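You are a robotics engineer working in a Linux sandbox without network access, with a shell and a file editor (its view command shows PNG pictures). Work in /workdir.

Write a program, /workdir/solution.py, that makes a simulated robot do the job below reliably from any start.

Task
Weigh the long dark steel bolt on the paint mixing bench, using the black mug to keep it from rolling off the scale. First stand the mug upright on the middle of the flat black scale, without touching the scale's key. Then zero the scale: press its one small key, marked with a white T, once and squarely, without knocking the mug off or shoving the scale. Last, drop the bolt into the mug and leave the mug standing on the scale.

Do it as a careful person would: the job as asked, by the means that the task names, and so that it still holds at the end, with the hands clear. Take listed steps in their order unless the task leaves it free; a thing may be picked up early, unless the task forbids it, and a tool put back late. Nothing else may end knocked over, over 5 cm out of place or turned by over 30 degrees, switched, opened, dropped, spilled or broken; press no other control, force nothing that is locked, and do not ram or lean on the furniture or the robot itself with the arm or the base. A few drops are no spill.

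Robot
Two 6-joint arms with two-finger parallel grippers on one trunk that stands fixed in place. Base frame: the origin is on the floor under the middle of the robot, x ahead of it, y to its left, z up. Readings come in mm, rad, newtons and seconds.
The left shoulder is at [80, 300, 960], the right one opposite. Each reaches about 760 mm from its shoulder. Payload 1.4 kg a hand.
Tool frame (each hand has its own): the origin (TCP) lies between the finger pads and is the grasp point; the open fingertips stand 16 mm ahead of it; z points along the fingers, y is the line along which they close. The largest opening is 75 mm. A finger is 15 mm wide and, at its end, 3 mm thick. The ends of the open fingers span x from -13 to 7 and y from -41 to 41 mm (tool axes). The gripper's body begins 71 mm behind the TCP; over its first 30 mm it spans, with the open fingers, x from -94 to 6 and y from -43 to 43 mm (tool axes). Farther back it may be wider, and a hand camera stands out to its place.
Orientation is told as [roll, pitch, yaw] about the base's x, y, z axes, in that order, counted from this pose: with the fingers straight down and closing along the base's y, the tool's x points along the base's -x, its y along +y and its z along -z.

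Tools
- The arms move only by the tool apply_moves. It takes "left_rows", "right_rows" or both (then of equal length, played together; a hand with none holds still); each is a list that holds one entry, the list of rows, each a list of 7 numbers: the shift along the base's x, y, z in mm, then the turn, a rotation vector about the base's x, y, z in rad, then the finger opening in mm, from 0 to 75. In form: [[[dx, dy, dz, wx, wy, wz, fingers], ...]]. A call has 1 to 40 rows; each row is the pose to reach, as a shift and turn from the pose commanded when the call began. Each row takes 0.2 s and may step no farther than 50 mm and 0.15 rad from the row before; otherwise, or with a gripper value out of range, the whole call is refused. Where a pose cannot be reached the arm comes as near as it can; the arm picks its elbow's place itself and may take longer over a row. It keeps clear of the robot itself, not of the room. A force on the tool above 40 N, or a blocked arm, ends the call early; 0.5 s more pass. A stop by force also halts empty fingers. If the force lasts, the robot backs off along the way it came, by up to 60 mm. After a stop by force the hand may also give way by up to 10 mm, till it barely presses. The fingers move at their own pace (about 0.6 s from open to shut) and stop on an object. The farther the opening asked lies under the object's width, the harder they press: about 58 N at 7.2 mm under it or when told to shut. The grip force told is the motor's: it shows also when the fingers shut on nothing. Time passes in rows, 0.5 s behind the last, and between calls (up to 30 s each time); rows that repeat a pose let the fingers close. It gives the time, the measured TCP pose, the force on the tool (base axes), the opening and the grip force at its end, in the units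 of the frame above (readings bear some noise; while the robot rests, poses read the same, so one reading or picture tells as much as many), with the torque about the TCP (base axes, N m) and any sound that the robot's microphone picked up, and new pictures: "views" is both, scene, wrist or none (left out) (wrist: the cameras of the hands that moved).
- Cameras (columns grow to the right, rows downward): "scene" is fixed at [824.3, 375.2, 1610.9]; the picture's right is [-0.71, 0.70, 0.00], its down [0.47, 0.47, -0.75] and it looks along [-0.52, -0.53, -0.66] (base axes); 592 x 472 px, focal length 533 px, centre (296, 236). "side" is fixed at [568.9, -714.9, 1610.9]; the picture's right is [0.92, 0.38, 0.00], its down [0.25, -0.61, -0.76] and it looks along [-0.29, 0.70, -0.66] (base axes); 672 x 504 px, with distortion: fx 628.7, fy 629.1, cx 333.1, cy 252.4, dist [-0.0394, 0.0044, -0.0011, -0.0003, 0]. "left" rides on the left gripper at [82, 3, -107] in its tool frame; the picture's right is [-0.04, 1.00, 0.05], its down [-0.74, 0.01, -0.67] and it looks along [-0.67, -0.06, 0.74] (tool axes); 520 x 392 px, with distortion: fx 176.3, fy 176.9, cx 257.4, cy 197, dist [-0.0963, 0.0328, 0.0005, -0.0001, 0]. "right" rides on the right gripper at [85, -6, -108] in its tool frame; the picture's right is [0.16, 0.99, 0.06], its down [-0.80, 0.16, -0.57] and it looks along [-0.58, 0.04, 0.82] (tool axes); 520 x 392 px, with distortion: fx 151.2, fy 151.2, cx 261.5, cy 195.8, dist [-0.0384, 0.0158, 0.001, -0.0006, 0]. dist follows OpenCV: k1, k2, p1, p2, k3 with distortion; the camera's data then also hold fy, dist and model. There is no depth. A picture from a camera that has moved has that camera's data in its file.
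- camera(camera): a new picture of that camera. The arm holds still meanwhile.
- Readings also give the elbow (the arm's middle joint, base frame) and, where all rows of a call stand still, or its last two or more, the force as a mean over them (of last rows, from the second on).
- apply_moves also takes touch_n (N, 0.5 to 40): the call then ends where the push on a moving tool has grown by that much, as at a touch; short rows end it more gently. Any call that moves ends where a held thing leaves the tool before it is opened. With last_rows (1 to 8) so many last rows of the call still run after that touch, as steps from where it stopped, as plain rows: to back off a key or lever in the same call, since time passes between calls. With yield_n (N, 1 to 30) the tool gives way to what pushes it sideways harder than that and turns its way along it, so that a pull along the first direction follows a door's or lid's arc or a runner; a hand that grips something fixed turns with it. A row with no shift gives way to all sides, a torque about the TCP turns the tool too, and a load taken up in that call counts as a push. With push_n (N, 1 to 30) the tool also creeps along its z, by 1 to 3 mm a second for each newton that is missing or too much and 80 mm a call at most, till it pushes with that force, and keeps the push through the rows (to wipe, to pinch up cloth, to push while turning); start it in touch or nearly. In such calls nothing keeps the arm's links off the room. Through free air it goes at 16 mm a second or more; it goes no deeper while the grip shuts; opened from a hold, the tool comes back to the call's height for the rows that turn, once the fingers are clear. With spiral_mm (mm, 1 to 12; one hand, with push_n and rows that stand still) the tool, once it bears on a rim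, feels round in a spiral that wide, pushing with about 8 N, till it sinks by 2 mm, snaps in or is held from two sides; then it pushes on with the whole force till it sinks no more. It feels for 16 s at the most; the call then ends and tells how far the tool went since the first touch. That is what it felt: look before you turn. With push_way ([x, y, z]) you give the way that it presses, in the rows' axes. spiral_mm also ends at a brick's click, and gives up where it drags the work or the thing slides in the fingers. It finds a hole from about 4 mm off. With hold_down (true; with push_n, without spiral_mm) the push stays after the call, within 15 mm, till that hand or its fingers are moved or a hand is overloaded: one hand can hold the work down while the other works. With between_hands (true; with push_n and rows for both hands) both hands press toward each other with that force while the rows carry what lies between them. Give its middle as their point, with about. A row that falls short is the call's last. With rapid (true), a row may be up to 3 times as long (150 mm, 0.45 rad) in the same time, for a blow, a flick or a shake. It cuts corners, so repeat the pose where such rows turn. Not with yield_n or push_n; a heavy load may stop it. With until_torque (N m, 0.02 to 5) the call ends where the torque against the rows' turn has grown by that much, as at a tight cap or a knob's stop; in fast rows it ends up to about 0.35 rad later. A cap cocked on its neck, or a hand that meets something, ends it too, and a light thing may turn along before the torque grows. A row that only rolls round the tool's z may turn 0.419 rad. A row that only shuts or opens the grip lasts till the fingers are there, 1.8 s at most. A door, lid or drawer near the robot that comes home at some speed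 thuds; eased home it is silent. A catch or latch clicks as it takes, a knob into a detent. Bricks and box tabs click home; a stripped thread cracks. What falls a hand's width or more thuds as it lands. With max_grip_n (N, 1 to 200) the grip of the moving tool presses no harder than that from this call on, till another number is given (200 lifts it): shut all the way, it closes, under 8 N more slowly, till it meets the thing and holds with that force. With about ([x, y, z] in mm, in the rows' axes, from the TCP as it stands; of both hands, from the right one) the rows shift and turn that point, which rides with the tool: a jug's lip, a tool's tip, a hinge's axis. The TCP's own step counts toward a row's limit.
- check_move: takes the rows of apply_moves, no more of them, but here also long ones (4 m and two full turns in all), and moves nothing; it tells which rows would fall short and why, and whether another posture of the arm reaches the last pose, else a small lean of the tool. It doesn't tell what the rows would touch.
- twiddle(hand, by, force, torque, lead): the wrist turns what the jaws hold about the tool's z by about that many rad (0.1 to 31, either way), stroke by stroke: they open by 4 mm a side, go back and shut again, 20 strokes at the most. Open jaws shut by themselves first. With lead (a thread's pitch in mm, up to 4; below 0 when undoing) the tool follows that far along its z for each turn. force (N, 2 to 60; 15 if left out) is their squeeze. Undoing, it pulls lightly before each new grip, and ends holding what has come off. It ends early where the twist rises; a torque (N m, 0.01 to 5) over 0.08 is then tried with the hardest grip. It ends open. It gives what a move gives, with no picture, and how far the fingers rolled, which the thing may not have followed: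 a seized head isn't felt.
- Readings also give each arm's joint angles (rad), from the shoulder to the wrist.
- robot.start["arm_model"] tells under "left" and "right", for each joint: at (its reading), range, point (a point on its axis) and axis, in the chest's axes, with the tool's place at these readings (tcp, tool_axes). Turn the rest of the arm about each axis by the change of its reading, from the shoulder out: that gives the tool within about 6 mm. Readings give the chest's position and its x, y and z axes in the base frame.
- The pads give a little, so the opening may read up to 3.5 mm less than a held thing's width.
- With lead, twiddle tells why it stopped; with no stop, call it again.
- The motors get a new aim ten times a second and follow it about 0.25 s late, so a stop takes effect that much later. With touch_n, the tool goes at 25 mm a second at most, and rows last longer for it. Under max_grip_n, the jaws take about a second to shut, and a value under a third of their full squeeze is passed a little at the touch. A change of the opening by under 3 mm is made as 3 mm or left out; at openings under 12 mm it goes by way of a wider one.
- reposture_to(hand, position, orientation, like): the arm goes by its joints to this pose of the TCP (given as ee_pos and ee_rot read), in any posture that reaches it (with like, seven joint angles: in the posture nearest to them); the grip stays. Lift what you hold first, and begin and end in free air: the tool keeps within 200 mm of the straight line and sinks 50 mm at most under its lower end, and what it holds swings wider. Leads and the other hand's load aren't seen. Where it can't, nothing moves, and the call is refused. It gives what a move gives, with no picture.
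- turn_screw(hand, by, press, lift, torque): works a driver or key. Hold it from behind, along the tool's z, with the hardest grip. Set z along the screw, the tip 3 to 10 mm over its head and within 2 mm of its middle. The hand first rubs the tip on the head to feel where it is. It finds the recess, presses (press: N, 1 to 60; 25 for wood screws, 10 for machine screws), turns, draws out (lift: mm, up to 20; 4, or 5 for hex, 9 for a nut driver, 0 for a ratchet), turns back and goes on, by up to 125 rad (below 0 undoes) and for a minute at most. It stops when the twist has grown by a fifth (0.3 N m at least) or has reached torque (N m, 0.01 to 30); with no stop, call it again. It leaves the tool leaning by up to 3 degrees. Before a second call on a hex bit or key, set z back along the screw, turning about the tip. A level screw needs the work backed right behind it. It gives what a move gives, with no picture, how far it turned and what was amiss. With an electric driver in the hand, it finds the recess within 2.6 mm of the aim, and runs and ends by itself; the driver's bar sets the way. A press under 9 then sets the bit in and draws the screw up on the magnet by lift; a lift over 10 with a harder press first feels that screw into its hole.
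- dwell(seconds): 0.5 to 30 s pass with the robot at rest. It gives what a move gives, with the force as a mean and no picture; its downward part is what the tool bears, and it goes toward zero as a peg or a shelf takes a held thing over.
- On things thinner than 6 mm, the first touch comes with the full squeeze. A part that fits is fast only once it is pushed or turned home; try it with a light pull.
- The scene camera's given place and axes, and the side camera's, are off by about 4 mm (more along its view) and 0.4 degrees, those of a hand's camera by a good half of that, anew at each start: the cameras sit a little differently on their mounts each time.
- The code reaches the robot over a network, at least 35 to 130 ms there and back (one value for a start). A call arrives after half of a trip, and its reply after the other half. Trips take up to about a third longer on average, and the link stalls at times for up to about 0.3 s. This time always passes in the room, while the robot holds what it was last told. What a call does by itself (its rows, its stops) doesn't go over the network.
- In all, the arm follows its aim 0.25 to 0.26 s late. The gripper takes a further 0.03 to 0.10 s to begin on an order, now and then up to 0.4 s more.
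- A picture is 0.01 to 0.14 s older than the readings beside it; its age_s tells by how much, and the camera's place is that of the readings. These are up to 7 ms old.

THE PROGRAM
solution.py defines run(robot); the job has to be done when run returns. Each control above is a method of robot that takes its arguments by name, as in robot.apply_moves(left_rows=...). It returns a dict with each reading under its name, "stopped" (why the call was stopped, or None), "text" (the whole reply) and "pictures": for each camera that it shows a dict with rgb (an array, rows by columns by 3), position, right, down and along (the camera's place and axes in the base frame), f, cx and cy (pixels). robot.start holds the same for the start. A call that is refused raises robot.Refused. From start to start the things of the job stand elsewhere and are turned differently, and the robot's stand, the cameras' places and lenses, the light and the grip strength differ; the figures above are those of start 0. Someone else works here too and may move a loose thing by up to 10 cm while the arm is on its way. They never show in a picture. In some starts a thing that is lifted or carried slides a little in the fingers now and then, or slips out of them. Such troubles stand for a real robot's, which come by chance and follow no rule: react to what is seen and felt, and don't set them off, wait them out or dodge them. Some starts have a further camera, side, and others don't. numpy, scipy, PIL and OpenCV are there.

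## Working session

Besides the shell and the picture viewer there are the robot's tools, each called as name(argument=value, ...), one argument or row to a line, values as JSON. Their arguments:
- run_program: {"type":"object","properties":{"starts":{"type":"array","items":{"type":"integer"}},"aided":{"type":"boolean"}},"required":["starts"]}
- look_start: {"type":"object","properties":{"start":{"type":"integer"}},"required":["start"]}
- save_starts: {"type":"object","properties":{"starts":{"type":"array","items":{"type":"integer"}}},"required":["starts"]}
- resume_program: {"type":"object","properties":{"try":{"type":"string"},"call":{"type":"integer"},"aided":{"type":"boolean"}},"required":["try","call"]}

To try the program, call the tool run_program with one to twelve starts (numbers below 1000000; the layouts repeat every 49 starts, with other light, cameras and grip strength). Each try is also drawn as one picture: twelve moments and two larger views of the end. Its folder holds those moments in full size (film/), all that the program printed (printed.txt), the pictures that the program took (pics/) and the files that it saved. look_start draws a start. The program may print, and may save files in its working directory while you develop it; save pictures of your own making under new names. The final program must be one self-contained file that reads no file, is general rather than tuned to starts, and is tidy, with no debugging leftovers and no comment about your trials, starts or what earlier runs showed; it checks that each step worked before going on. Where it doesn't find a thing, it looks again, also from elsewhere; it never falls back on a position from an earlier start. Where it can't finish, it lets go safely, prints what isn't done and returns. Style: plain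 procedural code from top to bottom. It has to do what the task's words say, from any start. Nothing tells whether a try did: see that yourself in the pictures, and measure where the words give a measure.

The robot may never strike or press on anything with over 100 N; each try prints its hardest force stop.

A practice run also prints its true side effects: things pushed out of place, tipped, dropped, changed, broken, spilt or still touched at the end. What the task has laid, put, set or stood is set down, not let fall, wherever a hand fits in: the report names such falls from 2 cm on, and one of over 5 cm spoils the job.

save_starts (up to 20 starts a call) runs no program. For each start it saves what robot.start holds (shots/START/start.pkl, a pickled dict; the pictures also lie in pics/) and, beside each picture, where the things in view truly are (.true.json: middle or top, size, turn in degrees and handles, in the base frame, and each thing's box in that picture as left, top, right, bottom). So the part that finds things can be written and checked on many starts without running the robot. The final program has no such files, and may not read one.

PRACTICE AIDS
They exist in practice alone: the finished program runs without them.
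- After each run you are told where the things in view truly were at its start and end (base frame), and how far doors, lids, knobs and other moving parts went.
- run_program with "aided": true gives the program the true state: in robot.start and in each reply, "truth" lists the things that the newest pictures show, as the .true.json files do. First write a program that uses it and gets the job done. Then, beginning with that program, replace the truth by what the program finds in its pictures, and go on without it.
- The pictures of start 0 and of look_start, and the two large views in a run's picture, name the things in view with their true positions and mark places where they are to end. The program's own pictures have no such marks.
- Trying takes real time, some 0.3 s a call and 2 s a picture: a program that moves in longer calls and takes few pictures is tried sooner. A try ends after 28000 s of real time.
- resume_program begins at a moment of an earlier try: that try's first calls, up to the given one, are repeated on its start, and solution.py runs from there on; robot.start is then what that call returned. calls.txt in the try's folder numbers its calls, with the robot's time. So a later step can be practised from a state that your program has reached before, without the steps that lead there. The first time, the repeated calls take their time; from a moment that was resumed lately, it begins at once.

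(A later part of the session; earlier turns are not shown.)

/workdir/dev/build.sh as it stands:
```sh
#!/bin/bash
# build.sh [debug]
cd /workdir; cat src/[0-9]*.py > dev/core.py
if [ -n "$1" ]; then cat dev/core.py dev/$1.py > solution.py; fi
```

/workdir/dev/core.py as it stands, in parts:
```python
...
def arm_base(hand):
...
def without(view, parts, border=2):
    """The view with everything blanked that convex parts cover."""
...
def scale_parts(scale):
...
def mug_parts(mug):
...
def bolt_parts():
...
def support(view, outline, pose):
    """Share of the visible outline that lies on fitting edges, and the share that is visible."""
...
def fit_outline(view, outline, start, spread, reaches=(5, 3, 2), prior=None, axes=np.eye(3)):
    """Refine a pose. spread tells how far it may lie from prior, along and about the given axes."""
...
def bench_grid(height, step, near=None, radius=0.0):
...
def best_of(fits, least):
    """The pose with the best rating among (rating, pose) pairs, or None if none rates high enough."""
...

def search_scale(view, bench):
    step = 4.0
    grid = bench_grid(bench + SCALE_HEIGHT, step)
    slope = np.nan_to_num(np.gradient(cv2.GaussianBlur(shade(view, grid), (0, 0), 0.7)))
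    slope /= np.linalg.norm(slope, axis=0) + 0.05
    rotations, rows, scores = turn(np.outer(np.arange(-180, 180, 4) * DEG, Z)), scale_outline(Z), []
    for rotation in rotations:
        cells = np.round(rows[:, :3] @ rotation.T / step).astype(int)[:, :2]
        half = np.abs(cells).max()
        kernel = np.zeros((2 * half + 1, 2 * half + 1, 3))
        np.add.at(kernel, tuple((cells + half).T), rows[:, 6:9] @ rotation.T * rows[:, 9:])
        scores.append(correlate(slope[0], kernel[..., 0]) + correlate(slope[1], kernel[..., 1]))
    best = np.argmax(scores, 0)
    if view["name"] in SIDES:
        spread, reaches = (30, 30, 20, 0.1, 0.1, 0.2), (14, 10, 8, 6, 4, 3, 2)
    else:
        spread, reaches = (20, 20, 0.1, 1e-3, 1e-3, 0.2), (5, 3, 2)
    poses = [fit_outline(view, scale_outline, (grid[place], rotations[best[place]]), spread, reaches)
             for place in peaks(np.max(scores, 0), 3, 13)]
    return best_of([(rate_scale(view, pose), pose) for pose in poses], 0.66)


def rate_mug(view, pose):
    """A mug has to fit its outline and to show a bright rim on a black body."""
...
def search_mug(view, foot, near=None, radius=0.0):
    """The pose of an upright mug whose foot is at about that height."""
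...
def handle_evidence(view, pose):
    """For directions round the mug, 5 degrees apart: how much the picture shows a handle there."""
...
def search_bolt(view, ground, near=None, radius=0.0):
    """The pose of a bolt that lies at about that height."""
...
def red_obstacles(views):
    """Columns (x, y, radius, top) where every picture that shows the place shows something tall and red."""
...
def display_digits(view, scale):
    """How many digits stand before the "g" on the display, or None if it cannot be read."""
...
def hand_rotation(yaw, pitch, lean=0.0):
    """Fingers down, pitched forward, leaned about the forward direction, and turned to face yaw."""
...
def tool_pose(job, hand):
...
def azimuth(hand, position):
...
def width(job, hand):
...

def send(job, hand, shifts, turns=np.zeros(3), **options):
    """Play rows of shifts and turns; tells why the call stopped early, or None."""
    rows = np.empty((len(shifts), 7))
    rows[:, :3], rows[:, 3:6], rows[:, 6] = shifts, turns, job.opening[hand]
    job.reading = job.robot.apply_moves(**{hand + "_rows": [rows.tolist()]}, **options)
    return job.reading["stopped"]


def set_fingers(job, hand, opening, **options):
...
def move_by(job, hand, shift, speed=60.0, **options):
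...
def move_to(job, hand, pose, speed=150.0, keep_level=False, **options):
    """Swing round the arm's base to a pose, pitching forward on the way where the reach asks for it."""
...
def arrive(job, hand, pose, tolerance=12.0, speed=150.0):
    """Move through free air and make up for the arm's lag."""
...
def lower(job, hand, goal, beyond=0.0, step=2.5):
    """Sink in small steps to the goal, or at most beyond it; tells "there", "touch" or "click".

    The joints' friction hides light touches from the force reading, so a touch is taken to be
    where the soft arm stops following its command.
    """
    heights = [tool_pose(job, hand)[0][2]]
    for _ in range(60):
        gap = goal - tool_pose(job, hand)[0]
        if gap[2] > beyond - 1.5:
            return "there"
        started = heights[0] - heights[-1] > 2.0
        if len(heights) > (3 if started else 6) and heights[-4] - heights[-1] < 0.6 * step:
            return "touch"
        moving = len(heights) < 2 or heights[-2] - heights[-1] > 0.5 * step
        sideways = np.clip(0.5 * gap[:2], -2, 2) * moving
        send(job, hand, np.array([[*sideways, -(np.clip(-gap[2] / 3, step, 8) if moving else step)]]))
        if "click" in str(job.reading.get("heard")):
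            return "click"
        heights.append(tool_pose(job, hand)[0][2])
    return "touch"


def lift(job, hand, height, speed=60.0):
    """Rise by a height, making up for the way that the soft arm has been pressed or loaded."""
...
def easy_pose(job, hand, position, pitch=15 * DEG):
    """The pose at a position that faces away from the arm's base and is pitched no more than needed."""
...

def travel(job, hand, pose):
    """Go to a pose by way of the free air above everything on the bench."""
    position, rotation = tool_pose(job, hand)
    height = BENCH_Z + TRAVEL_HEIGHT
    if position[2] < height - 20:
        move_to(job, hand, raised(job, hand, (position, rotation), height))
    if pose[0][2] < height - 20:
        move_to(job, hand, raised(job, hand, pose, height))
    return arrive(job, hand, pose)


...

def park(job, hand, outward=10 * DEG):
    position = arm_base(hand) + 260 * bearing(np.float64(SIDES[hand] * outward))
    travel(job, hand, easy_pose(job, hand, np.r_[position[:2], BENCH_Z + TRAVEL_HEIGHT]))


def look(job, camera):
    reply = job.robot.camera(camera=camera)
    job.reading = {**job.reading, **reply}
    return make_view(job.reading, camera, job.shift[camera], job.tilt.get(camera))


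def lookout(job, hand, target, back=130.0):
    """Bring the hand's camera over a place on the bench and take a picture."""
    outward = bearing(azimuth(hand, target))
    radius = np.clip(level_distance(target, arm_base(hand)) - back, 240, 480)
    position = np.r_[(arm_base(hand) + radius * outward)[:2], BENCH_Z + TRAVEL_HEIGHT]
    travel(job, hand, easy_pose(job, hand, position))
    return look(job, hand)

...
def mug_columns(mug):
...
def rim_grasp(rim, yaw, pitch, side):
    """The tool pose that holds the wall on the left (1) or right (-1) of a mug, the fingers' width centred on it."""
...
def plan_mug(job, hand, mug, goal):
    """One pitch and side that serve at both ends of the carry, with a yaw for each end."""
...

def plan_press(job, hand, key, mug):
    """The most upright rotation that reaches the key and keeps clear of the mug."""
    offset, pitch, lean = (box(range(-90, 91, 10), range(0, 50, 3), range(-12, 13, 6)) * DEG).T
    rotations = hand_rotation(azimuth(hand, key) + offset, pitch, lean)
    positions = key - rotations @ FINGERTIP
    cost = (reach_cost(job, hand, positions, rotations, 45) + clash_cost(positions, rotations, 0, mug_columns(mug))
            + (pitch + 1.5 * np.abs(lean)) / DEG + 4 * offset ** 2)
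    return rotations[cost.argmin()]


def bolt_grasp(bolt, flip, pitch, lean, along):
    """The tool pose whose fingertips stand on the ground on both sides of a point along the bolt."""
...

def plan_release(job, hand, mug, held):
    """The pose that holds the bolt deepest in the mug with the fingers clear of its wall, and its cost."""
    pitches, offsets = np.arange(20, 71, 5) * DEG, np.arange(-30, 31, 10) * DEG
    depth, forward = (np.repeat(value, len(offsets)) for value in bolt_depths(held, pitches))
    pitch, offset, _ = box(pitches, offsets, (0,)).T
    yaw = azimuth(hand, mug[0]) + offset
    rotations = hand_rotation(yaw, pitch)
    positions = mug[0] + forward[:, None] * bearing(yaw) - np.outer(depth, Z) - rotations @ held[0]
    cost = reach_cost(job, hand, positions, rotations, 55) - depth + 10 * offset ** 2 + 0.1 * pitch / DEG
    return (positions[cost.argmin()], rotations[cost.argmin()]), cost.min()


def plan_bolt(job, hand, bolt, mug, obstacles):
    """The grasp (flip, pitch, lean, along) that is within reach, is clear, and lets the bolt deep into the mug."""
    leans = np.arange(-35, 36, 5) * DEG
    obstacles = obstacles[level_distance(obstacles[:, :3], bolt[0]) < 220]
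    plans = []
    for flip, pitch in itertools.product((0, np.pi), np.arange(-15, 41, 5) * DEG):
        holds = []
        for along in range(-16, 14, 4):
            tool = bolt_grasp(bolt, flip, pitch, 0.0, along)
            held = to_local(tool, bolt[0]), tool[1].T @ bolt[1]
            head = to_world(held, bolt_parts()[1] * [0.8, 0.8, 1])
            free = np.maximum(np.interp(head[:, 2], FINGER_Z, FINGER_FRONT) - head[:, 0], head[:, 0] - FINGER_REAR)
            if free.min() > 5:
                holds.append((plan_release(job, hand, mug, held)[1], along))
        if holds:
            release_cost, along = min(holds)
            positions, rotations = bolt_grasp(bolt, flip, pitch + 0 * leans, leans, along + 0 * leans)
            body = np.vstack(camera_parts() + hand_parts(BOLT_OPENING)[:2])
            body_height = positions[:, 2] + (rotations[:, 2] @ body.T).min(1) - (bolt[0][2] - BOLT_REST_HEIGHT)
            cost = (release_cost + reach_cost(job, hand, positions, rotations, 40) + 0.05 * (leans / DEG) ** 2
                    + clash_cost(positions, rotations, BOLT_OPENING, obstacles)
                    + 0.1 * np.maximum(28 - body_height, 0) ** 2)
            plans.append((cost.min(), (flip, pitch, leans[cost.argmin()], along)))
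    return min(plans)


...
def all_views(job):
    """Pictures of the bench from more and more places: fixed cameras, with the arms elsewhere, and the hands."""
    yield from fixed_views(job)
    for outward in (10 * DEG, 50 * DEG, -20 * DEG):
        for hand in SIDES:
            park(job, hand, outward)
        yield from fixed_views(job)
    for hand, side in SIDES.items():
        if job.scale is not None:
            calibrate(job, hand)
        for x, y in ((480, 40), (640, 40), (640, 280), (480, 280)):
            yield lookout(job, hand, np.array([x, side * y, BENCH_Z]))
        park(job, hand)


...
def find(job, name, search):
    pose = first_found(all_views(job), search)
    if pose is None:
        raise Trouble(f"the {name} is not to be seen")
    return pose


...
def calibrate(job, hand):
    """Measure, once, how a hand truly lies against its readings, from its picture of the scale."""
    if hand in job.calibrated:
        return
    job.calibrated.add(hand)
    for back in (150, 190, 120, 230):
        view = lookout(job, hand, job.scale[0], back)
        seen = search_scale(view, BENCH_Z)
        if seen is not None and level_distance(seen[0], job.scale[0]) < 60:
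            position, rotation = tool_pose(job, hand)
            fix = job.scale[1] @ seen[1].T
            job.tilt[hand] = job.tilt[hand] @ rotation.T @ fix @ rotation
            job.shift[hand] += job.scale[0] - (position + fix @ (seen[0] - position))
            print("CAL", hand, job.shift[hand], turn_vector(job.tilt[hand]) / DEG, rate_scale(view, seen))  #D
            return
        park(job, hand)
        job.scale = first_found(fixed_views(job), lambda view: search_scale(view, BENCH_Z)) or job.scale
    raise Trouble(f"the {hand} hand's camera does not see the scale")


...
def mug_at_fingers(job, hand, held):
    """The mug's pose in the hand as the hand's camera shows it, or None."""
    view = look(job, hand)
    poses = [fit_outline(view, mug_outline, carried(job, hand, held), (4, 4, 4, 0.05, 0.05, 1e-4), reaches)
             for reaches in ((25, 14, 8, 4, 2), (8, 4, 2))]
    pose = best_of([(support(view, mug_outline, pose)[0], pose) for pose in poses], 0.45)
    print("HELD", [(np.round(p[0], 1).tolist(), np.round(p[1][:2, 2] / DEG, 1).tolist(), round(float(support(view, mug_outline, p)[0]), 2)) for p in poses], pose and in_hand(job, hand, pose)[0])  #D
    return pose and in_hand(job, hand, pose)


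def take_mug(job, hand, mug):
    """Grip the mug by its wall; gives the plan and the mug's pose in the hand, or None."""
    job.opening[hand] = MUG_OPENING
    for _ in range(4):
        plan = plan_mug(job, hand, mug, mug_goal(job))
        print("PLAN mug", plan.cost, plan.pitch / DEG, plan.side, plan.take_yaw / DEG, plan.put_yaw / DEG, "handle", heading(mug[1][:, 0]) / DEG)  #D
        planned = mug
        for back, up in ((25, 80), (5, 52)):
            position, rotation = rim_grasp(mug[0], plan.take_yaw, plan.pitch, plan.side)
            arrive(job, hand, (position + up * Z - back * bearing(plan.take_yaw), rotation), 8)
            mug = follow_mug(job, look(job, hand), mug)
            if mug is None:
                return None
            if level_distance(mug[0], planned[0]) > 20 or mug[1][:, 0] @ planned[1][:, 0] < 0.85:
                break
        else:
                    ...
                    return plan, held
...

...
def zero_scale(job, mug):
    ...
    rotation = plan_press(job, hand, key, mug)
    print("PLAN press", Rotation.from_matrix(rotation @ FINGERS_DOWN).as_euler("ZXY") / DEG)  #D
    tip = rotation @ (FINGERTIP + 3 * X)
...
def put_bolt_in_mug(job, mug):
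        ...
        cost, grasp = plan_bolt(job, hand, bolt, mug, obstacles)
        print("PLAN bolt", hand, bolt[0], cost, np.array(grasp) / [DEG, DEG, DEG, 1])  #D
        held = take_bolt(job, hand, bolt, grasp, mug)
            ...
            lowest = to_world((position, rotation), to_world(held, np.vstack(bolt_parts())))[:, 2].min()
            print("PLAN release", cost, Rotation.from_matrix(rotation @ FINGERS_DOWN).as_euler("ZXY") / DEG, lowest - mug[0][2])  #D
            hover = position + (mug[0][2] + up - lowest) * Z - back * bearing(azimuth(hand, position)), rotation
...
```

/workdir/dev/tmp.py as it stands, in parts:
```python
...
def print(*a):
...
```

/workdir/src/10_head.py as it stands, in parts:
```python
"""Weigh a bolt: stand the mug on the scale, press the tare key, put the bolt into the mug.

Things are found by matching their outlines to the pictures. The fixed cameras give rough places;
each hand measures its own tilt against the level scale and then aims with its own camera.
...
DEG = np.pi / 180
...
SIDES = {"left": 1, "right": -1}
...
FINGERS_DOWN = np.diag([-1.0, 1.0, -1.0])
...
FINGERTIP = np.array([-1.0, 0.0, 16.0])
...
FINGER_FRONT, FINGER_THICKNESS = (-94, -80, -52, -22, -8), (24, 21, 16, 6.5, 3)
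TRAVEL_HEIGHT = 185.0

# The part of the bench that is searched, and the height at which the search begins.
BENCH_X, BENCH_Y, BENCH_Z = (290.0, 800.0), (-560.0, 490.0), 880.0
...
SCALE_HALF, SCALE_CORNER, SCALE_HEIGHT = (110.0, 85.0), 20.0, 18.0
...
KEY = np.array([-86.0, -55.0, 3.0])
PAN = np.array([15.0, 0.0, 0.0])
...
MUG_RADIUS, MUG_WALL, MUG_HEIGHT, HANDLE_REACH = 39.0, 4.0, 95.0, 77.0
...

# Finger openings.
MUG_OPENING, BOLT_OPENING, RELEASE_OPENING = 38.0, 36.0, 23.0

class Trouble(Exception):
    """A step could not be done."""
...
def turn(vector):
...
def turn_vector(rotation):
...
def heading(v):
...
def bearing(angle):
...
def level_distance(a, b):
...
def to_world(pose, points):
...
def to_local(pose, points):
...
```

```bash
cd /workdir && cat > src/50_task.py <<'E'
# ---------------------------------------------------------------- finding things

def fixed_views(job):
    for camera in job.fixed:
        yield look(job, camera)


def all_views(job):
    """Pictures of the bench from more and more places: fixed cameras, with the arms elsewhere, and the hands."""
    for outward in (10 * DEG, 50 * DEG, -20 * DEG):
        park_both(job, outward)
        yield from fixed_views(job)
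    park_both(job)
    for hand, side in SIDES.items():
        for x, y in ((480, 40), (640, 40), (640, 280), (480, 280), (480, 420)):
            yield lookout(job, hand, np.array([x, side * y, BENCH_Z]))
        park(job, hand)


def first_found(job, views, search):
    return next((found for found in (search(job, view) for view in views) if found is not None), None)


def find(job, name, search):
    pose = first_found(job, all_views(job), search)
    if pose is None:
        raise Trouble(f"the {name} is not to be seen")
    return pose


def alike(a, b, distance, angle):
    return level_distance(a[0], b[0]) < distance and np.linalg.norm(turn_vector(a[1] @ b[1].T)) < angle


def scale_in(job, view):
    """The scale in a picture, or None. Where it lies in a new place, that place is noted."""
    seen = None
    if job.scale is not None:
        if view["name"] in SIDES:
            spread, reaches = (5, 5, 5, 0.015, 0.015, 0.02), (14, 10, 6, 4, 2)
        else:
            spread, reaches = (5, 5, 0.1, 1e-3, 1e-3, 0.02), (4, 2)
        seen = fit_outline(view, scale_outline, job.scale, spread, reaches)
        print("SCALE", view["name"], seen[0] - job.scale[0], turn_vector(seen[1] @ job.scale[1].T) / DEG, support(view, scale_outline, seen))  #D
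    if seen is None or support(view, scale_outline, seen)[0] < 0.64:
        seen = search_scale(view)
    if seen is not None and (job.scale is None or not alike(seen, job.scale, 16, 9 * DEG)):
        job.scale = np.r_[seen[0][:2], BENCH_Z + SCALE_HEIGHT], turn(heading(seen[1][:, 0]) * Z)
        print("SCALE NEW", job.scale[0], heading(seen[1][:, 0]) / DEG)  #D
    return seen


def calibrate(job, hand):
    """Measure how a hand truly lies against its readings, from its picture of the scale."""
    for back in (150, 190, 120, 230, 150):
        scale = job.scale
        seen = search_scale(lookout(job, hand, scale[0], back))
        position, rotation = tool_pose(job, hand)
        park(job, hand)
        first_found(job, fixed_views(job), scale_in)
        if seen is not None and job.scale is scale and alike(seen, scale, 70, 15 * DEG):
            fix = scale[1] @ seen[1].T
            job.tilt[hand] = rotation.T @ fix @ rotation
            job.shift[hand] = scale[0] - (position + fix @ (seen[0] - position))
            print("CAL", hand, job.shift[hand], turn_vector(job.tilt[hand]) / DEG)  #D
            return
    raise Trouble(f"the {hand} hand's camera does not see the scale")


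def survey(job):
    """Find the scale, and make all cameras and both hands agree on its place."""
    find(job, "scale", scale_in)
    for view in fixed_views(job):
        seen = search_scale(view)
        if seen is not None and alike(seen, job.scale, 60, 5 * DEG):
            job.shift[view["name"]] = job.scale[0] - seen[0]
    for hand in SIDES:
        calibrate(job, hand)


def note_mug(job, view, rim):
    """Note an upright mug's pose, turned to where the pictures of it at this place show its handle."""
    if job.mug is None or level_distance(rim, job.mug[0]) > 25:
        job.handle_votes *= 0.25
    job.handle_votes += handle_evidence(view, (rim, np.eye(3)))
    smooth = gaussian_filter1d(job.handle_votes, 1.6, mode="wrap")
    job.mug = rim, turn(np.argmax(smooth) * 5 * DEG * Z)
    return job.mug


def mug_in(job, view):
    """The mug, standing close to where it was or anywhere on the bench or the scale, or None."""
    if job.mug is not None and view["name"] in SIDES:
        for tilt in (0.015, 0.15):
            poses = [fit_outline(view, mug_outline, job.mug, (8, 8, 6, tilt, tilt, 1e-4), reaches)
                     for reaches in ((20, 12, 7, 4, 2), (7, 4, 2))]
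            seen = best_of([(rate_mug(view, pose), pose) for pose in poses], 0.62)
            print("MUG", view["name"], seen and seen[0], seen and seen[1][:2, 2] / DEG, tuple(rate_mug(view, p) for p in poses))  #D
            if seen is not None:
                return note_mug(job, view, seen[0])
    for raised_by in (0, SCALE_HEIGHT):
        seen = search_mug(view, BENCH_Z + raised_by)
        print("MUG search", view["name"], seen and seen[0])  #D
        if seen is not None and over_scale(job, seen[0]) == bool(raised_by):
            return note_mug(job, view, seen[0])
    return None


def over_scale(job, point):
    return bool(np.all(np.abs(to_local(job.scale, point)[:2]) < SCALE_HALF))


def bolt_in(job, view, near=None, radius=0.0):
    """The bolt, lying on the bench, or None."""
    seen = search_bolt(without(view, scale_parts(job.scale) + mug_parts(job.mug)), BENCH_Z, near, radius)
    print("BOLT", view["name"], seen and seen[0], seen and heading(seen[1][:, 2]) / DEG)  #D
    return seen


def digits_in(job, view):
    view = without(view, mug_parts(job.mug)[:1])
    scale = scale_in(job, view)
    print("DIGITS", view["name"], scale and display_digits(view, scale))  #D
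    return scale and display_digits(view, scale)


def display_views(job, hand):
    yield look(job, hand)
    yield lookout(job, hand, job.scale[0])
    park(job, hand)
    yield from fixed_views(job)


def read_display(job, hand):
    """Let the scale settle and count the digits that it shows; None if no camera can read them."""
    job.reading = job.robot.dwell(seconds=3)
    return first_found(job, display_views(job, hand), digits_in)


# ---------------------------------------------------------------- holding things

def is_holding(job, hand):
    return job.opening[hand] == 0 and width(job, hand) > 0.8


def in_hand(job, hand, pose):
    tool = tool_pose(job, hand)
    return to_local(tool, pose[0]), tool[1].T @ pose[1]


def carried(job, hand, held):
    tool = tool_pose(job, hand)
    return to_world(tool, held[0]), tool[1] @ held[1]


def let_go(job, hand, opening=MUG_OPENING):
    """Open the fingers and draw them up and back."""
    set_fingers(job, hand, opening)
    back = -tool_pose(job, hand)[1][:, 2] * [1, 1, 0]
    move_by(job, hand, 40 * Z + 12 * back)
    move_by(job, hand, 25 * Z + 25 * back)


# ---------------------------------------------------------------- the mug

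def mug_at_fingers(job, hand, held):
    """The mug's pose in the hand as the hand's camera shows it, or None."""
    view = look(job, hand)
    poses = [fit_outline(view, mug_outline, carried(job, hand, held), (4, 4, 4, 0.05, 0.05, 1e-4), reaches)
             for reaches in ((25, 14, 8, 4, 2), (8, 4, 2))]
    pose = best_of([(support(view, mug_outline, pose)[0], pose) for pose in poses], 0.45)
    print("HELD", pose and pose[0], pose and pose[1][:2, 2] / DEG, tuple(support(view, mug_outline, p)[0] for p in poses), pose and in_hand(job, hand, pose)[0])  #D
    return pose and in_hand(job, hand, pose)


def hover_over_mug(job, hand):
    """Bring the open fingers over the mug's wall, following the mug if it moves; gives the plan, or None."""
    job.opening[hand] = MUG_OPENING
    for _ in range(4):
        planned = job.mug
        plan = plan_mug(job, hand, planned, to_world(job.scale, PAN + MUG_HEIGHT * Z))
        print("PLAN mug", plan.cost, plan.pitch / DEG, plan.side, plan.take_yaw / DEG, plan.put_yaw / DEG, "handle", heading(planned[1][:, 0]) / DEG)  #D
        for back, up in ((25, 80), (5, 52)):
            position, rotation = rim_grasp(job.mug[0], plan.take_yaw, plan.pitch, plan.side)
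            arrive(job, hand, (position + up * Z - back * bearing(plan.take_yaw), rotation), 8)
            if mug_in(job, look(job, hand)) is None:
                return None
            if not alike(job.mug, planned, 20, 32 * DEG):
                lift(job, hand, 80 - up)
                break
        else:
            return plan
    return None


def grip_mug(job, hand, plan):
    """Sink over the mug's wall and shut the fingers; gives the mug's pose in the hand, or None."""
    position, rotation = rim_grasp(job.mug[0], plan.take_yaw, plan.pitch, plan.side)
    move_to(job, hand, (position + 38 * Z, rotation), 60)
    if lower(job, hand, position) != "there" and tool_pose(job, hand)[0][2] > position[2] + 8:
        return None
    held = mug_at_fingers(job, hand, in_hand(job, hand, job.mug))
    if held is None or level_distance(carried(job, hand, held)[0], job.mug[0]) > 12:
        return None
    set_fingers(job, hand, 0)
    return held if is_holding(job, hand) and width(job, hand) < 20 else None


def carry_mug(job, hand, plan, held):
    """Carry the mug onto the scale from its side, clear of the key, and set it down; ends if it slips out."""
    foot = to_world(carried(job, hand, held), -MUG_HEIGHT * Z)
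    pan_height = foot[2] + (0 if over_scale(job, foot) else SCALE_HEIGHT)
    beside = to_local(job.scale, foot)[1] / 2 * Y

    def tool_for(place, up, yaw):
        rotation = hand_rotation(yaw, plan.pitch)
        return np.r_[to_world(job.scale, place)[:2], pan_height + up] - rotation @ to_world(held, -MUG_HEIGHT * Z), rotation

    lift(job, hand, pan_height + MUG_CLEARANCE - foot[2])
    legs = [(beside, (plan.take_yaw + plan.put_yaw) / 2), (PAN, plan.put_yaw), (PAN, plan.put_yaw)]
    for place, yaw in legs:
        if not is_holding(job, hand):
            return
        held = mug_at_fingers(job, hand, held) or held
        mug = carried(job, hand, held)
        first_found(job, (without(look(job, camera), mug_parts(mug)) for camera in job.fixed + [hand]), scale_in)
        lift(job, hand, pan_height + MUG_CLEARANCE - 4 - to_world(mug, -MUG_HEIGHT * Z)[2])
        if is_holding(job, hand):
            move_to(job, hand, tool_for(place, MUG_CLEARANCE, yaw), 100, keep_level=True)
    if is_holding(job, hand):
        lower(job, hand, tool_for(PAN, 0, plan.put_yaw)[0], 20)
        print("SET", tool_pose(job, hand)[0] - tool_for(PAN, 0, plan.put_yaw)[0])  #D


def mug_is_centred(job, view):
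    """Whether the mug just seen in this picture stands on the middle of the scale."""
    if level_distance(job.mug[0], job.scale[0]) > 150:
        return False
    scale = scale_in(job, without(view, mug_parts(job.mug))) or job.scale
    print("CENTRED", to_local(scale, job.mug[0] - MUG_HEIGHT * Z) - PAN)  #D
    return level_distance(job.mug[0], to_world(scale, PAN)) < 15


def stand_mug_on_scale(job):
    """Look where the mug stands and move it till it stands on the middle of the scale."""
    hand = "right"
    for _ in range(9):
        if job.mug is None:
            find(job, "mug", mug_in)
        view = lookout(job, hand, job.mug[0], 50)
        if mug_in(job, view) is None:
            job.mug = None
            continue
        if mug_is_centred(job, view):
            return
        plan = hover_over_mug(job, hand)
        if plan is None:
            continue
        held = grip_mug(job, hand, plan)
        if held is not None:
            carry_mug(job, hand, plan, held)
            rim, rotation = carried(job, hand, held)
            rim[2] = BENCH_Z + MUG_HEIGHT + SCALE_HEIGHT * over_scale(job, rim)
            turned = heading(rotation[:, 0]) - heading(job.mug[1][:, 0])
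            job.handle_votes = np.roll(job.handle_votes, round(turned / (5 * DEG))) / 2
            job.mug = rim, turn(turned * Z) @ job.mug[1]
        let_go(job, hand)
    raise Trouble("the mug could not be carried to the scale's middle")


# ---------------------------------------------------------------- the key

def hover_over_key(job, hand, rotation):
    """Bring the shut fingertips over the key; gives the tool's position at the key, or None if something is amiss."""
    job.opening[hand] = 0
    planned, tip = job.scale, rotation @ (FINGERTIP + 3 * X)
    key = to_world(planned, KEY)
    travel(job, hand, (key + 45 * Z - tip, rotation))
    for up in (26, 17):
        view = without(look(job, hand), mug_parts(job.mug))
        scale = scale_in(job, view)
        if scale is None or job.scale is not planned or display_digits(view, scale) == 1:
            return None
        key = to_world(scale, KEY)
        move_to(job, hand, (key + up * Z - tip, rotation), 40)
    return key - tip


def zero_scale(job):
    """Press the key once; it is tried again only if it neither clicked nor zeroed the display."""
    for _ in range(4):
        plans = {hand: plan_press(job, hand) for hand in SIDES}
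        hand = min(SIDES, key=lambda hand: plans[hand][0] + 2 * SIDES[hand])
        print("PLAN press", hand, plans[hand][0], Rotation.from_matrix(plans[hand][1] @ FINGERS_DOWN).as_euler("ZXY") / DEG)  #D
        at_key = hover_over_key(job, hand, plans[hand][1])
        if at_key is not None:
            clicked = lower(job, hand, at_key, 14) == "click"
            print("PRESS", clicked, tool_pose(job, hand)[0] - at_key)  #D
            move_by(job, hand, -(2 if clicked else 6) * Z)
            clicked = clicked or heard_click(job)
            lift(job, hand, 35)
            for _ in range(3):
                digits = read_display(job, hand)
                if digits == 1 or (clicked and digits is None):
                    return
            if clicked:
                raise Trouble("the key clicked, but the display did not go to zero")
        stand_mug_on_scale(job)
    raise Trouble("the key could not be pressed")


# ---------------------------------------------------------------- the bolt

def take_bolt(job, hand, bolt, obstacles):
    """Pick the bolt up, following it if it moves; gives its pose in the hand, or None."""
    job.opening[hand] = BOLT_OPENING
    for _ in range(4):
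        planned, grasp = bolt, plan_bolt(job, hand, bolt, obstacles)[1]
        print("PLAN bolt", hand, np.array(grasp) / [DEG, DEG, DEG, 1])  #D
        for go, up in ((travel, 48), (arrive, 25)):
            position, rotation = bolt_grasp(bolt, *grasp)
            go(job, hand, (position + up * Z, rotation))
            bolt = bolt_in(job, look(job, hand), bolt[0], 80) or bolt
            if not alike(bolt, planned, 22, 22 * DEG):
                break
        else:
            position, rotation = bolt_grasp(bolt, *grasp)
            move_to(job, hand, (position + 19 * Z, rotation), 40)
            lower(job, hand, position, 18)
            print("DOWN", tool_pose(job, hand)[0] - position)  #D
            look(job, hand)  #D
            set_fingers(job, hand, 0)
            print("GRIP", width(job, hand))  #D
            if not 4 < width(job, hand) < 23:
                set_fingers(job, hand, BOLT_OPENING)
            lift(job, hand, 25)
            look(job, hand)  #D
            return (to_local((position, rotation), bolt[0]), rotation.T @ bolt[1]) if is_holding(job, hand) else None
    return None


def drop_bolt(job, hand, held):
    """Reach into the mug with the bolt and open the fingers; tells whether it was let go in there."""
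    for _ in range(4):
        planned = job.mug
        for go, back, up in ((travel, 30, 35), (arrive, 0, 18)):
            (position, rotation), _ = plan_release(job, hand, held)
            lowest = to_world((position, rotation), to_world(held, np.vstack(bolt_parts())))[:, 2].min()
            print("PLAN release", Rotation.from_matrix(rotation @ FINGERS_DOWN).as_euler("ZXY") / DEG, lowest - job.mug[0][2])  #D
            above = position + (job.mug[0][2] + up - lowest) * Z
            go(job, hand, (above - back * bearing(azimuth(hand, position)), rotation))
            if not is_holding(job, hand):
                return False
            bolt = [to_world(carried(job, hand, held), part) for part in bolt_parts()]
            if mug_in(job, without(look(job, hand), bolt, 4)) is None:
                find(job, "mug", mug_in)
                mug_in(job, lookout(job, hand, job.mug[0], 50))
                break
            if level_distance(job.mug[0], planned[0]) > 22:
                break
        else:
            (position, rotation), _ = plan_release(job, hand, held)
            arrive(job, hand, (np.r_[position[:2], above[2] - 5], rotation), 5, 40)
            lower(job, hand, position)
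            print("IN", tool_pose(job, hand)[0] - position)  #D
            look(job, "scene")  #D
            if not is_holding(job, hand):
                return False
            if tool_pose(job, hand)[0][2] < above[2] - up - 15:
                let_go(job, hand, RELEASE_OPENING)
                return True
            lift(job, hand, 40)
    raise Trouble("the bolt could not be brought into the mug")


def put_bolt_in_mug(job):
    """Fetch the bolt till the display shows its weight."""
    for _ in range(7):
        park_both(job)
        obstacles = np.vstack([red_obstacles(fixed_views(job)), mug_columns(job.mug)])
        bolt = find(job, "bolt", bolt_in)
        hand = min(SIDES, key=lambda hand: plan_bolt(job, hand, bolt, obstacles)[0])
        bolt = bolt_in(job, lookout(job, hand, bolt[0], 50), bolt[0], 120) or bolt
        held = take_bolt(job, hand, bolt, obstacles)
        if held is None:
            continue
        drop_bolt(job, hand, held)
        lookout(job, hand, job.scale[0])
        if read_display(job, hand) != 1:
            return
    raise Trouble("the bolt could not be picked up and carried")


# ---------------------------------------------------------------- the job

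def clear_hands(job):
    """Set down whatever is still held, and take both hands away."""
    for hand in SIDES:
        if is_holding(job, hand):
            lower(job, hand, np.r_[tool_pose(job, hand)[0][:2], BENCH_Z])
            let_go(job, hand)
    park_both(job)


def run(robot):
    cameras = list(robot.start["pictures"])
    job = SimpleNamespace(robot=robot, reading=robot.start, scale=None, mug=None, handle_votes=np.zeros(72),
                          fixed=[camera for camera in cameras if camera not in SIDES], parked={},
                          shift={camera: np.zeros(3) for camera in cameras},
                          tilt={hand: np.eye(3) for hand in SIDES}, opening={hand: MUG_OPENING for hand in SIDES})
    steps = [(survey, "find the scale"),
             (stand_mug_on_scale, "stand the mug on the scale"),
             (zero_scale, "zero the scale"),
             (put_bolt_in_mug, "drop the bolt into the mug"),
             (stand_mug_on_scale, "see that the mug still stands on the scale")]
    try:
        while steps:
            steps[0][0](job)
            steps.pop(0)
        print("Done: the bolt is in the mug on the zeroed scale.")
    except (Trouble, robot.Refused) as trouble:
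        print(f"Not done: {'; '.join(name for _, name in steps)}. Reason: {trouble}.")
    clear_hands(job)
E
python3 - <<'E'
p='/workdir/src/10_head.py'; s=open(p).read()
s=s.replace("TRAVEL_HEIGHT = 185.0\n","")
s=s.replace("# Finger openings.\n","# How high the hands travel above the bench, and the carried mug above the scale.\nTRAVEL_HEIGHT, MUG_CLEARANCE = 185.0, 21.0\n\n# Finger openings.\n")
open(p,'w').write(s)
p='/workdir/src/35_search.py'; s=open(p).read()
s=s.replace("def search_scale(view, bench):","def search_scale(view):").replace("bench_grid(bench + SCALE_HEIGHT, step)","bench_grid(BENCH_Z + SCALE_HEIGHT, step)")
open(p,'w').write(s)
p='/workdir/src/45_plan.py'; s=open(p).read()
s=s.replace('''def plan_press(job, hand, key, mug):
    """The most upright rotation that reaches the key and keeps clear of the mug."""
''','''def plan_press(job, hand):
    """The cost of the most upright rotation that reaches the key and keeps clear of the mug, and that rotation."""
    key, mug = to_world(job.scale, KEY), job.mug
''').replace("    return rotations[cost.argmin()]\n","    return cost.min(), rotations[cost.argmin()]\n")
s=s.replace("def plan_release(job, hand, mug, held):","def plan_release(job, hand, held):").replace("plan_release(job, hand, mug, held)","plan_release(job, hand, held)")
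s=s.replace("yaw = azimuth(hand, mug[0]) + offset\n","yaw = azimuth(hand, job.mug[0]) + offset\n").replace("positions = mug[0] + forward","positions = job.mug[0] + forward")
s=s.replace("def plan_bolt(job, hand, bolt, mug, obstacles):","def plan_bolt(job, hand, bolt, obstacles):")
open(p,'w').write(s)
p='/workdir/src/40_motion.py'; s=open(p).read()
s=s.replace('''        if "click" in str(job.reading.get("heard")):
''','''        if heard_click(job):
''').replace('''def send(job''','''def heard_click(job):
    return "click" in str(job.reading.get("heard"))


def send(job''')
s=s.replace('''def travel(job, hand, pose):
    """Go to a pose by way of the free air above everything on the bench."""
''','''def go_over(job, hand, pose):
    """Go to a pose by way of the free air above everything on the bench."""
''')
s=s.replace('''def park(job, hand, outward=10 * DEG):
    position = arm_base(hand) + 260 * bearing(np.float64(SIDES[hand] * outward))
    travel(job, hand, easy_pose(job, hand, np.r_[position[:2], BENCH_Z + TRAVEL_HEIGHT]))
''','''def park(job, hand, outward=10 * DEG):
    if job.parked.get(hand) != outward:
        position = arm_base(hand) + 260 * bearing(np.float64(SIDES[hand] * outward))
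        go_over(job, hand, easy_pose(job, hand, np.r_[position[:2], BENCH_Z + TRAVEL_HEIGHT]))
        job.parked[hand] = outward


def park_both(job, outward=10 * DEG):
    for hand in sorted(SIDES, key=lambda hand: hand in job.parked):
        park(job, hand, outward)


def travel(job, hand, pose):
    """Take a hand out over the bench, with the other one out of its way."""
    park(job, "left" if hand == "right" else "right")
    job.parked.pop(hand, None)
    go_over(job, hand, pose)
''')
open(p,'w').write(s)
E
dev/build.sh dbg; python3 -c "
import sys; sys.path.insert(0,'/workdir/dev'); import core"; python3 -m pyflakes dev/core.py 2>&1 | head
```

```text
python3.13: No module named pyflakes
```

run_program(
  starts=[37,17,27],
  aided=true,
)

```text
start 37: the program ran to its end; ended at 154 s after 121 calls; force stops 0; side effects: none; picture: runs/007_start37/film.png
truly, at the start (base frame, mm): mug middle [535.0, -272.0, 920.0], turned -137.0 degrees; kitchen scale pan top [641.0, 9.0, 890.0], turned -87.0 degrees; kitchen scale tare button middle [540.0, -52.0, 891.0], slid to -0.0 (shut 0.0, open 2.0); twelve mm long bolt middle [679.0, 203.0, 881.0], turned 78.0 degrees; spray gun cup middle [508.0, 406.0, 930.0], turned -99.0 degrees; stirring stick middle [606.0, -449.0, 876.0], turned -75.0 degrees; spray gun cup middle [646.0, 409.0, 930.0], turned -100.0 degrees; engine enamel tin middle [508.0, 549.0, 921.0], turned -101.0 degrees; mixing bench middle drawer middle [630.0, 354.0, 733.0], slid to 0.0 (shut 0.0, open 336.0); mixing bench right drawer middle [661.0, -269.0, 733.0], slid to 0.0 (shut 0.0, open 336.0); kitchen scale middle [623.0, 8.0, 881.0], turned -87.0 degrees; engine enamel tin middle [490.0, 694.0, 921.0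], turned -79.0 degrees; gun washer start button middle [738.0, 559.0, 942.0], slid to -0.0 (shut 0.0, open 4.0)
truly, at the end (base frame, mm): mug middle [640.0, -8.0, 938.0], turned -89.0 degrees; kitchen scale pan top [641.0, 9.0, 890.0], turned -87.0 degrees; kitchen scale tare button middle [540.0, -52.0, 891.0], slid to -0.0 (shut 0.0, open 2.0); twelve mm long bolt middle [639.0, 10.0, 905.0], turned 63.0 degrees; spray gun cup middle [508.0, 406.0, 930.0], turned -99.0 degrees; engine enamel tin middle [508.0, 549.0, 921.0], turned -101.0 degrees; stirring stick middle [606.0, -449.0, 876.0], turned -75.0 degrees; spray gun cup middle [646.0, 409.0, 930.0], turned -100.0 degrees; engine enamel tin middle [490.0, 694.0, 921.0], turned -79.0 degrees
truly, parts that move: kitchen scale tare button slides from 0 (shut) to 2 (open) mm: -0 at the start, -0 to 1.4 on the way, -0 at the end; mixing bench middle drawer slides from 0 (shut) to 336 (open) mm: 0 at the start, 0 to 0 on the way, 0 at the end; mixing bench right drawer slides from 0 (shut) to 336 (open) mm: 0 at the start, 0 to 0 on the way, 0 at the end; gun washer start button slides from 0 (shut) to 4 (open) mm: -0 at the start, -0 to -0 on the way, -0 at the end

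start 17: the program ran to its end; ended at 207 s after 143 calls; force stops 0; side effects: none; picture: runs/007_start17/film.png
truly, at the start (base frame, mm): mug middle [604.0, -243.0, 932.0], turned 89.0 degrees; kitchen scale pan top [577.0, 73.0, 902.0], turned -94.0 degrees; kitchen scale tare button middle [469.0, 26.0, 903.0], slid to -0.0 (shut 0.0, open 2.0); twelve mm long bolt middle [535.0, 322.0, 893.0], turned 61.0 degrees; stirring stick middle [449.0, -267.0, 888.0], turned -121.0 degrees; spray gun cup middle [511.0, 426.0, 942.0], turned -142.0 degrees; mixing bench right drawer middle [540.0, -130.0, 745.0], slid to 27.8 (shut 0.0, open 336.0); kitchen scale middle [559.0, 74.0, 893.0], turned -94.0 degrees; mixing bench middle drawer middle [616.0, 489.0, 745.0], slid to 0.0 (shut 0.0, open 336.0); spray gun cup middle [679.0, 473.0, 942.0], turned -150.0 degrees; engine enamel tin middle [558.0, 627.0, 933.0], turned -65.0 degrees; mixing cup middle [710.0, -422.0, 939.0], turned -53.0 degrees
truly, at the end (base frame, mm): mug middle [574.0, 92.0, 950.0], turned 102.0 degrees; kitchen scale pan top [577.0, 73.0, 902.0], turned -94.0 degrees; kitchen scale tare button middle [469.0, 26.0, 903.0], slid to -0.0 (shut 0.0, open 2.0); twelve mm long bolt middle [577.0, 75.0, 919.0], turned 63.0 degrees; stirring stick middle [449.0, -267.0, 888.0], turned -121.0 degrees; spray gun cup middle [511.0, 426.0, 942.0], turned -142.0 degrees; engine enamel tin middle [558.0, 627.0, 933.0], turned -65.0 degrees; kitchen scale middle [559.0, 74.0, 893.0], turned -94.0 degrees; spray gun cup middle [679.0, 473.0, 942.0], turned -150.0 degrees; mixing cup middle [710.0, -422.0, 939.0], turned -53.0 degrees; mixing bench right drawer middle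 [540.0, -130.0, 745.0], slid to 27.8 (shut 0.0, open 336.0)
truly, parts that move: kitchen scale tare button slides from 0 (shut) to 2 (open) mm: -0 at the start, -0 to 1.7 on the way, -0 at the end; mixing bench right drawer slides from 0 (shut) to 336 (open) mm: 27.8 at the start, 27.8 to 27.8 on the way, 27.8 at the end; mixing bench middle drawer slides from 0 (shut) to 336 (open) mm: 0 at the start, 0 to 0 on the way, 0 at the end; gun washer start button slides from 0 (shut) to 4 (open) mm: -0 at the start, -0 to -0 on the way, -0 at the end

start 27: the program ran to its end; ended at 164 s after 129 calls; force stops 0; side effects: none; picture: runs/007_start27/film.png
truly, at the start (base frame, mm): mug middle [549.0, -429.0, 921.0], turned -107.0 degrees; kitchen scale pan top [523.0, -171.0, 892.0], turned -95.0 degrees; kitchen scale tare button middle [414.0, -216.0, 893.0], slid to -0.0 (shut 0.0, open 2.0); twelve mm long bolt middle [531.0, -16.0, 882.0], turned 86.0 degrees; spray gun cup middle [447.0, 238.0, 931.0], turned -108.0 degrees; engine enamel tin middle [470.0, 381.0, 923.0], turned -109.0 degrees; stirring stick middle [446.0, -590.0, 878.0], turned -28.0 degrees; engine enamel tin middle [473.0, 527.0, 923.0], turned -87.0 degrees; spray gun cup middle [586.0, 224.0, 931.0], turned -109.0 degrees; mixing bench middle drawer middle [567.0, 227.0, 734.0], slid to 0.0 (shut 0.0, open 336.0); mixing bench right drawer middle [508.0, -393.0, 734.0], slid to 0.0 (shut 0.0, open 336.0); gun washer start button middle [704.0, 415.0, 944.0], slid to -0.0 (shut 0.0, open 4.0); mixing cup middle [613.0, -541.0, 929.0], turned -147.0 degrees; underseal tin middle [492.0, 677.0, 923.0], turned -109.0 degrees
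truly, at the end (base frame, mm): mug middle [525.0, -184.0, 939.0], turned -79.0 degrees; kitchen scale pan top [523.0, -171.0, 892.0], turned -95.0 degrees; kitchen scale tare button middle [414.0, -216.0, 893.0], slid to -0.0 (shut 0.0, open 2.0); twelve mm long bolt middle [521.0, -168.0, 907.0], turned 107.0 degrees; engine enamel tin middle [470.0, 381.0, 923.0], turned -109.0 degrees; spray gun cup middle [447.0, 238.0, 931.0], turned -108.0 degrees; engine enamel tin middle [473.0, 527.0, 923.0], turned -87.0 degrees; kitchen scale middle [505.0, -170.0, 883.0], turned -95.0 degrees; stirring stick middle [446.0, -590.0, 878.0], turned -28.0 degrees; spray gun cup middle [586.0, 224.0, 931.0], turned -109.0 degrees; mixing cup middle [613.0, -541.0, 929.0], turned -147.0 degrees; mixing bench right drawer middle [508.0, -393.0, 734.0], slid to 0.0 (shut 0.0, open 336.0); underseal tin middle [492.0, 677.0, 923.0], turned -109.0 degrees; gun washer start button middle [704.0, 415.0, 944.0], slid to -0.0 (shut 0.0, open 4.0); mixing bench middle drawer middle [567.0, 227.0, 734.0], slid to 0.0 (shut 0.0, open 336.0)
truly, parts that move: kitchen scale tare button slides from 0 (shut) to 2 (open) mm: -0 at the start, -0 to 2 on the way, -0 at the end; mixing bench middle drawer slides from 0 (shut) to 336 (open) mm: 0 at the start, 0 to 0 on the way, 0 at the end; mixing bench right drawer slides from 0 (shut) to 336 (open) mm: 0 at the start, 0 to 0 on the way, 0 at the end; gun washer start button slides from 0 (shut) to 4 (open) mm: -0 at the start, -0 to -0 on the way, -0 at the end
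```

```bash
cd /workdir && cat > dev/tr.sh <<'E'
#!/bin/bash
# tr.sh RUN_startN [from to]: compact trace;  G=regex to filter
for f in /workdir/runs/$1; do echo "== $(basename $f)"
if [ -z "$2" ]; then awk '/^ #/{n=$1} /^[A-Z]/{print n, $0; next} /stopped|heard|reach|^  /{print}' $f/trace.txt | grep -E "${G:-.}"; else sed -n "/^ #$2 /,/^ #$3 /p" $f/trace.txt; fi | sed 's/  */ /g; s/\[ /[/g' | cut -c1-${W:-200}; done
E
dev/tr.sh '007*37'; G='PLAN|DIG|PRESS|SET|IN |CENT|GRIP|DOWN|None|stopp|heard|NEW|BOLT' dev/tr.sh '007*[12]7'
```

```text
== 007_start37
#5 SCALE NEW [622.2 16.4 898. ] 3.22
#11 SCALE scene [0.1 -0.1 -0. ] [0. 0. -0.] [0.8, 1.0]
#11 CAL left [-4.1 14.4 2.3] [0.9 1.6 -4.5]
#15 SCALE scene [0.1 -0.1 -0. ] [0. 0. -0.] [0.8, 1.0]
#15 CAL right [-12.7 7.4 18.8] [-0.6 -3.1 -1.6]
#16 MUG search scene [544.8 -252.6 975. ]
#18 MUG right [545. -251. 977.4] [-0.5 0.6] [0.78, 0.78]
#18 PLAN mug 66.80 64.00 1 5.77 38.80 handle -140.00
#20 MUG right [552.3 -252.1 976.5] [0.1 0.4] [0.81, 0.83]
#23 MUG right [551.3 -253.4 977. ] [0.4 0.4] [0.83, 0.83]
#32 HELD [551.3 -250.5 978.4] [-0.1 1.6] [0.85, 0.85] [-7.5 -31.6 -13. ]
#36 HELD [556.2 -252.8 1014.1] [3.4 -1. ] [0.82, 0.38] [-9.6 -33.6 -0.5]
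#37 SCALE scene [0. -0.1 -0. ] [0. 0. 0.] [0.8, 1.0]
#39 HELD [626.1 -126.3 1026.6] [-0.9 -3.8] [0.82, 0.82] [-9.8 -33.7 0. ]
#40 SCALE scene [0. -0.1 -0. ] [0. 0. -0.1] [0.79, 1.0]
#42 HELD [641.1 13.2 1021.3] [-0.5 -3.6] [0.72, 0.72] [-10.5 -34.1 0.3]
#43 SCALE scene [-0.1 -0.3 -0. ] [0. -0. -0.1] [0.78, 0.88]
#53 SET [2.8 1.8 0.2]
 #54 t65 r 3 cmd [0. 0. 0.] got [-0.3 -0.3 -0.7] at [626.4 30. 971.2] F [-0.2 0.1 0.4] g 38.00 38.00 right hand out of reach, approached as far as the arm can:row 1 (row 1: the arm can't take that pos
#58 MUG right [641.2 17.1 996.8] [-0.6 -0.2] [0.85, 0.84]
#58 SCALE right [1. -2.1 0.4] [0.1 0.1 -0.3] [0.83, 0.8]
#58 CENTRED [3.1 1.9 3.4]
#58 PLAN press right 33.00 [28.2 0. -33. ]
#61 SCALE right [0.2 -1.9 1.9] [-0.1 -0. -0.2] [0.84, 0.79]
#63 SCALE right [-0.4 -2. 2.4] [-0. 0. -0.3] [0.84, 0.78]
 #68 t81 r 1 cmd [-0. 0. -2.5] got [0.1 0.4 -1.3] at [545.3 -56.6 902.4] F [4.6 3.8 4.4] g 0.00 0.00 heard:click
#68 PRESS True [0.2 -1.1 3.3]
#73 SCALE right [-0. -1.1 2.2] [0. -0.1 -0.2] [0.82, 0.85]
#73 DIGITS right 1
#78 BOLT scene [676.9 211.5 888.3] -13.57
#80 BOLT left [675. 217.1 888.3] -10.72
#80 PLAN bolt left [0. 40. 0. 4.]
#83 BOLT left [679.6 214.4 888.3] -12.47
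#85 BOLT left [680.2 214. 888.3] -11.43
#91 DOWN [1.1 0.4 1.3]
#93 GRIP 8.60
#95 PLAN release [-26. 0. -65.] -20.87
#98 MUG left [632.9 18.2 1003.5] [0.2 0.5] [0.87, 0.89]
#98 PLAN release [-26.2 0. -65. ] -20.87
#100 MUG left [631.7 18.3 1002.7] [0.4 0.5] [0.86, 0.86]
#109 IN [-0.2 -0.2 0.3]
#117 SCALE left [-0.4 0.3 1.2] [-0.1 0.1 0. ] [0.86, 0.83]
#117 DIGITS left 2
#120 MUG right [641.6 20.1 995.7] [-0.3 -0.1] [0.81, 0.81]
#120 SCALE right [-0.1 0.1 0.3] [0.1 -0. -0.1] [0.83, 0.79]
#120 CENTRED [4.7 2.5 2.4]
#120 Done: the bolt is in the mug on the zeroed scale.
== 007_start17
#5 SCALE NEW [564.1 71. 898. ] -3.96
#18 PLAN mug 57.27 54.00 -1 3.23 25.48 handle 90.00
#55 SET [1. 0.9 7. ]
#60 CENTRED [2.2 5.5 1.7]
#60 PLAN press right 24.49 [27.9 0. -24. ]
 #71 t86 r 1 cmd [0. -0. -2.5] got [0. 0.3 -1.4] at [459.2 32. 929.5] F [6.1 5.1 2.3] g 0.00 0.00 heard:click
#71 PRESS True [-0.1 0.3 0.2]
#75 DIGITS right 1
#80 BOLT scene None None
#81 BOLT side [539.7 318.9 888.3] -27.37
#83 BOLT left [533.7 318.9 888.3] -27.28
#83 PLAN bolt left [0. 10. 30. 0.]
#86 BOLT left [536.9 313.9 888.3] 150.13
#86 PLAN bolt left [180. 10. 15. -16.]
#90 BOLT left [534.5 317.4 888.3] -27.11
#90 PLAN bolt left [0. 10. 30. 0.]
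#94 BOLT left None None
#96 BOLT left [541. 314.8 888.3] -24.32
#101 DOWN [-1.9 0.1 12.2]
#103 GRIP 8.50
#106 PLAN release [-23.3 0. -50. ] -32.79
#109 PLAN release [-24.3 0. -50. ] -32.79
#111 MUG left None None [0.59, 0.59]
#111 MUG left None None [0.59, 0.59]
#111 MUG search left None
#119 IN [-0.4 -0.1 0.6]
#127 DIGITS left 2
#130 MUG right None None [0.0, 0.0]
#130 MUG right None None [0.0, 0.0]
#130 MUG search right None
#130 MUG search right None
#134 MUG right None None [0.0, 0.0]
#134 MUG right None None [0.0, 0.0]
#134 MUG search right None
#134 MUG search right None
#138 MUG right None None [0.0, 0.0]
#138 MUG right None None [0.0, 0.0]
#138 MUG search right None
#138 MUG search right None
#142 CENTRED [5.6 7.3 -0.6]
== 007_start27
#6 SCALE NEW [500.7 -164.3 898. ] -4.91
#21 PLAN mug 30.53 30.00 1 -2.73 16.43 handle -105.00
#55 SET [-0.5 0.4 0.7]
#61 MUG right None None [0.55, 0.55]
#61 MUG right None None [0.58, 0.58]
#61 MUG search right None
#61 CENTRED [2.5 4.7 0.3]
#61 PLAN press right 7.00 [-55.9 0. 0. ]
 #71 t88 r 1 cmd [-0.3 0.3 -2.5] got [0.1 0.5 -1.4] at [422. -222.9 907.5] F [1.5 0.3 3. ] g 0.00 0.00 heard:click
#71 PRESS True [0.6 -0.1 2.9]
#76 DIGITS right 1
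#81 BOLT scene [534.9 -12.6 888.3] -3.61
#83 BOLT right [524.2 -11.1 888.3] -3.08
#83 PLAN bolt right [0. 35. 5. 8.]
#86 BOLT right [536.8 -17.2 888.3] -3.66
#88 BOLT right [534.9 -18.8 888.3] -3.47
#97 DOWN [0.6 -0. 3.4]
#99 GRIP 18.30
#102 PLAN release [16.4 0. -65. ] -27.56
#105 PLAN release [16.4 0. -65. ] -27.56
#118 IN [0.5 0.6 -0.3]
#126 DIGITS right 2
#128 CENTRED [3.4 5.3 1.1]
```

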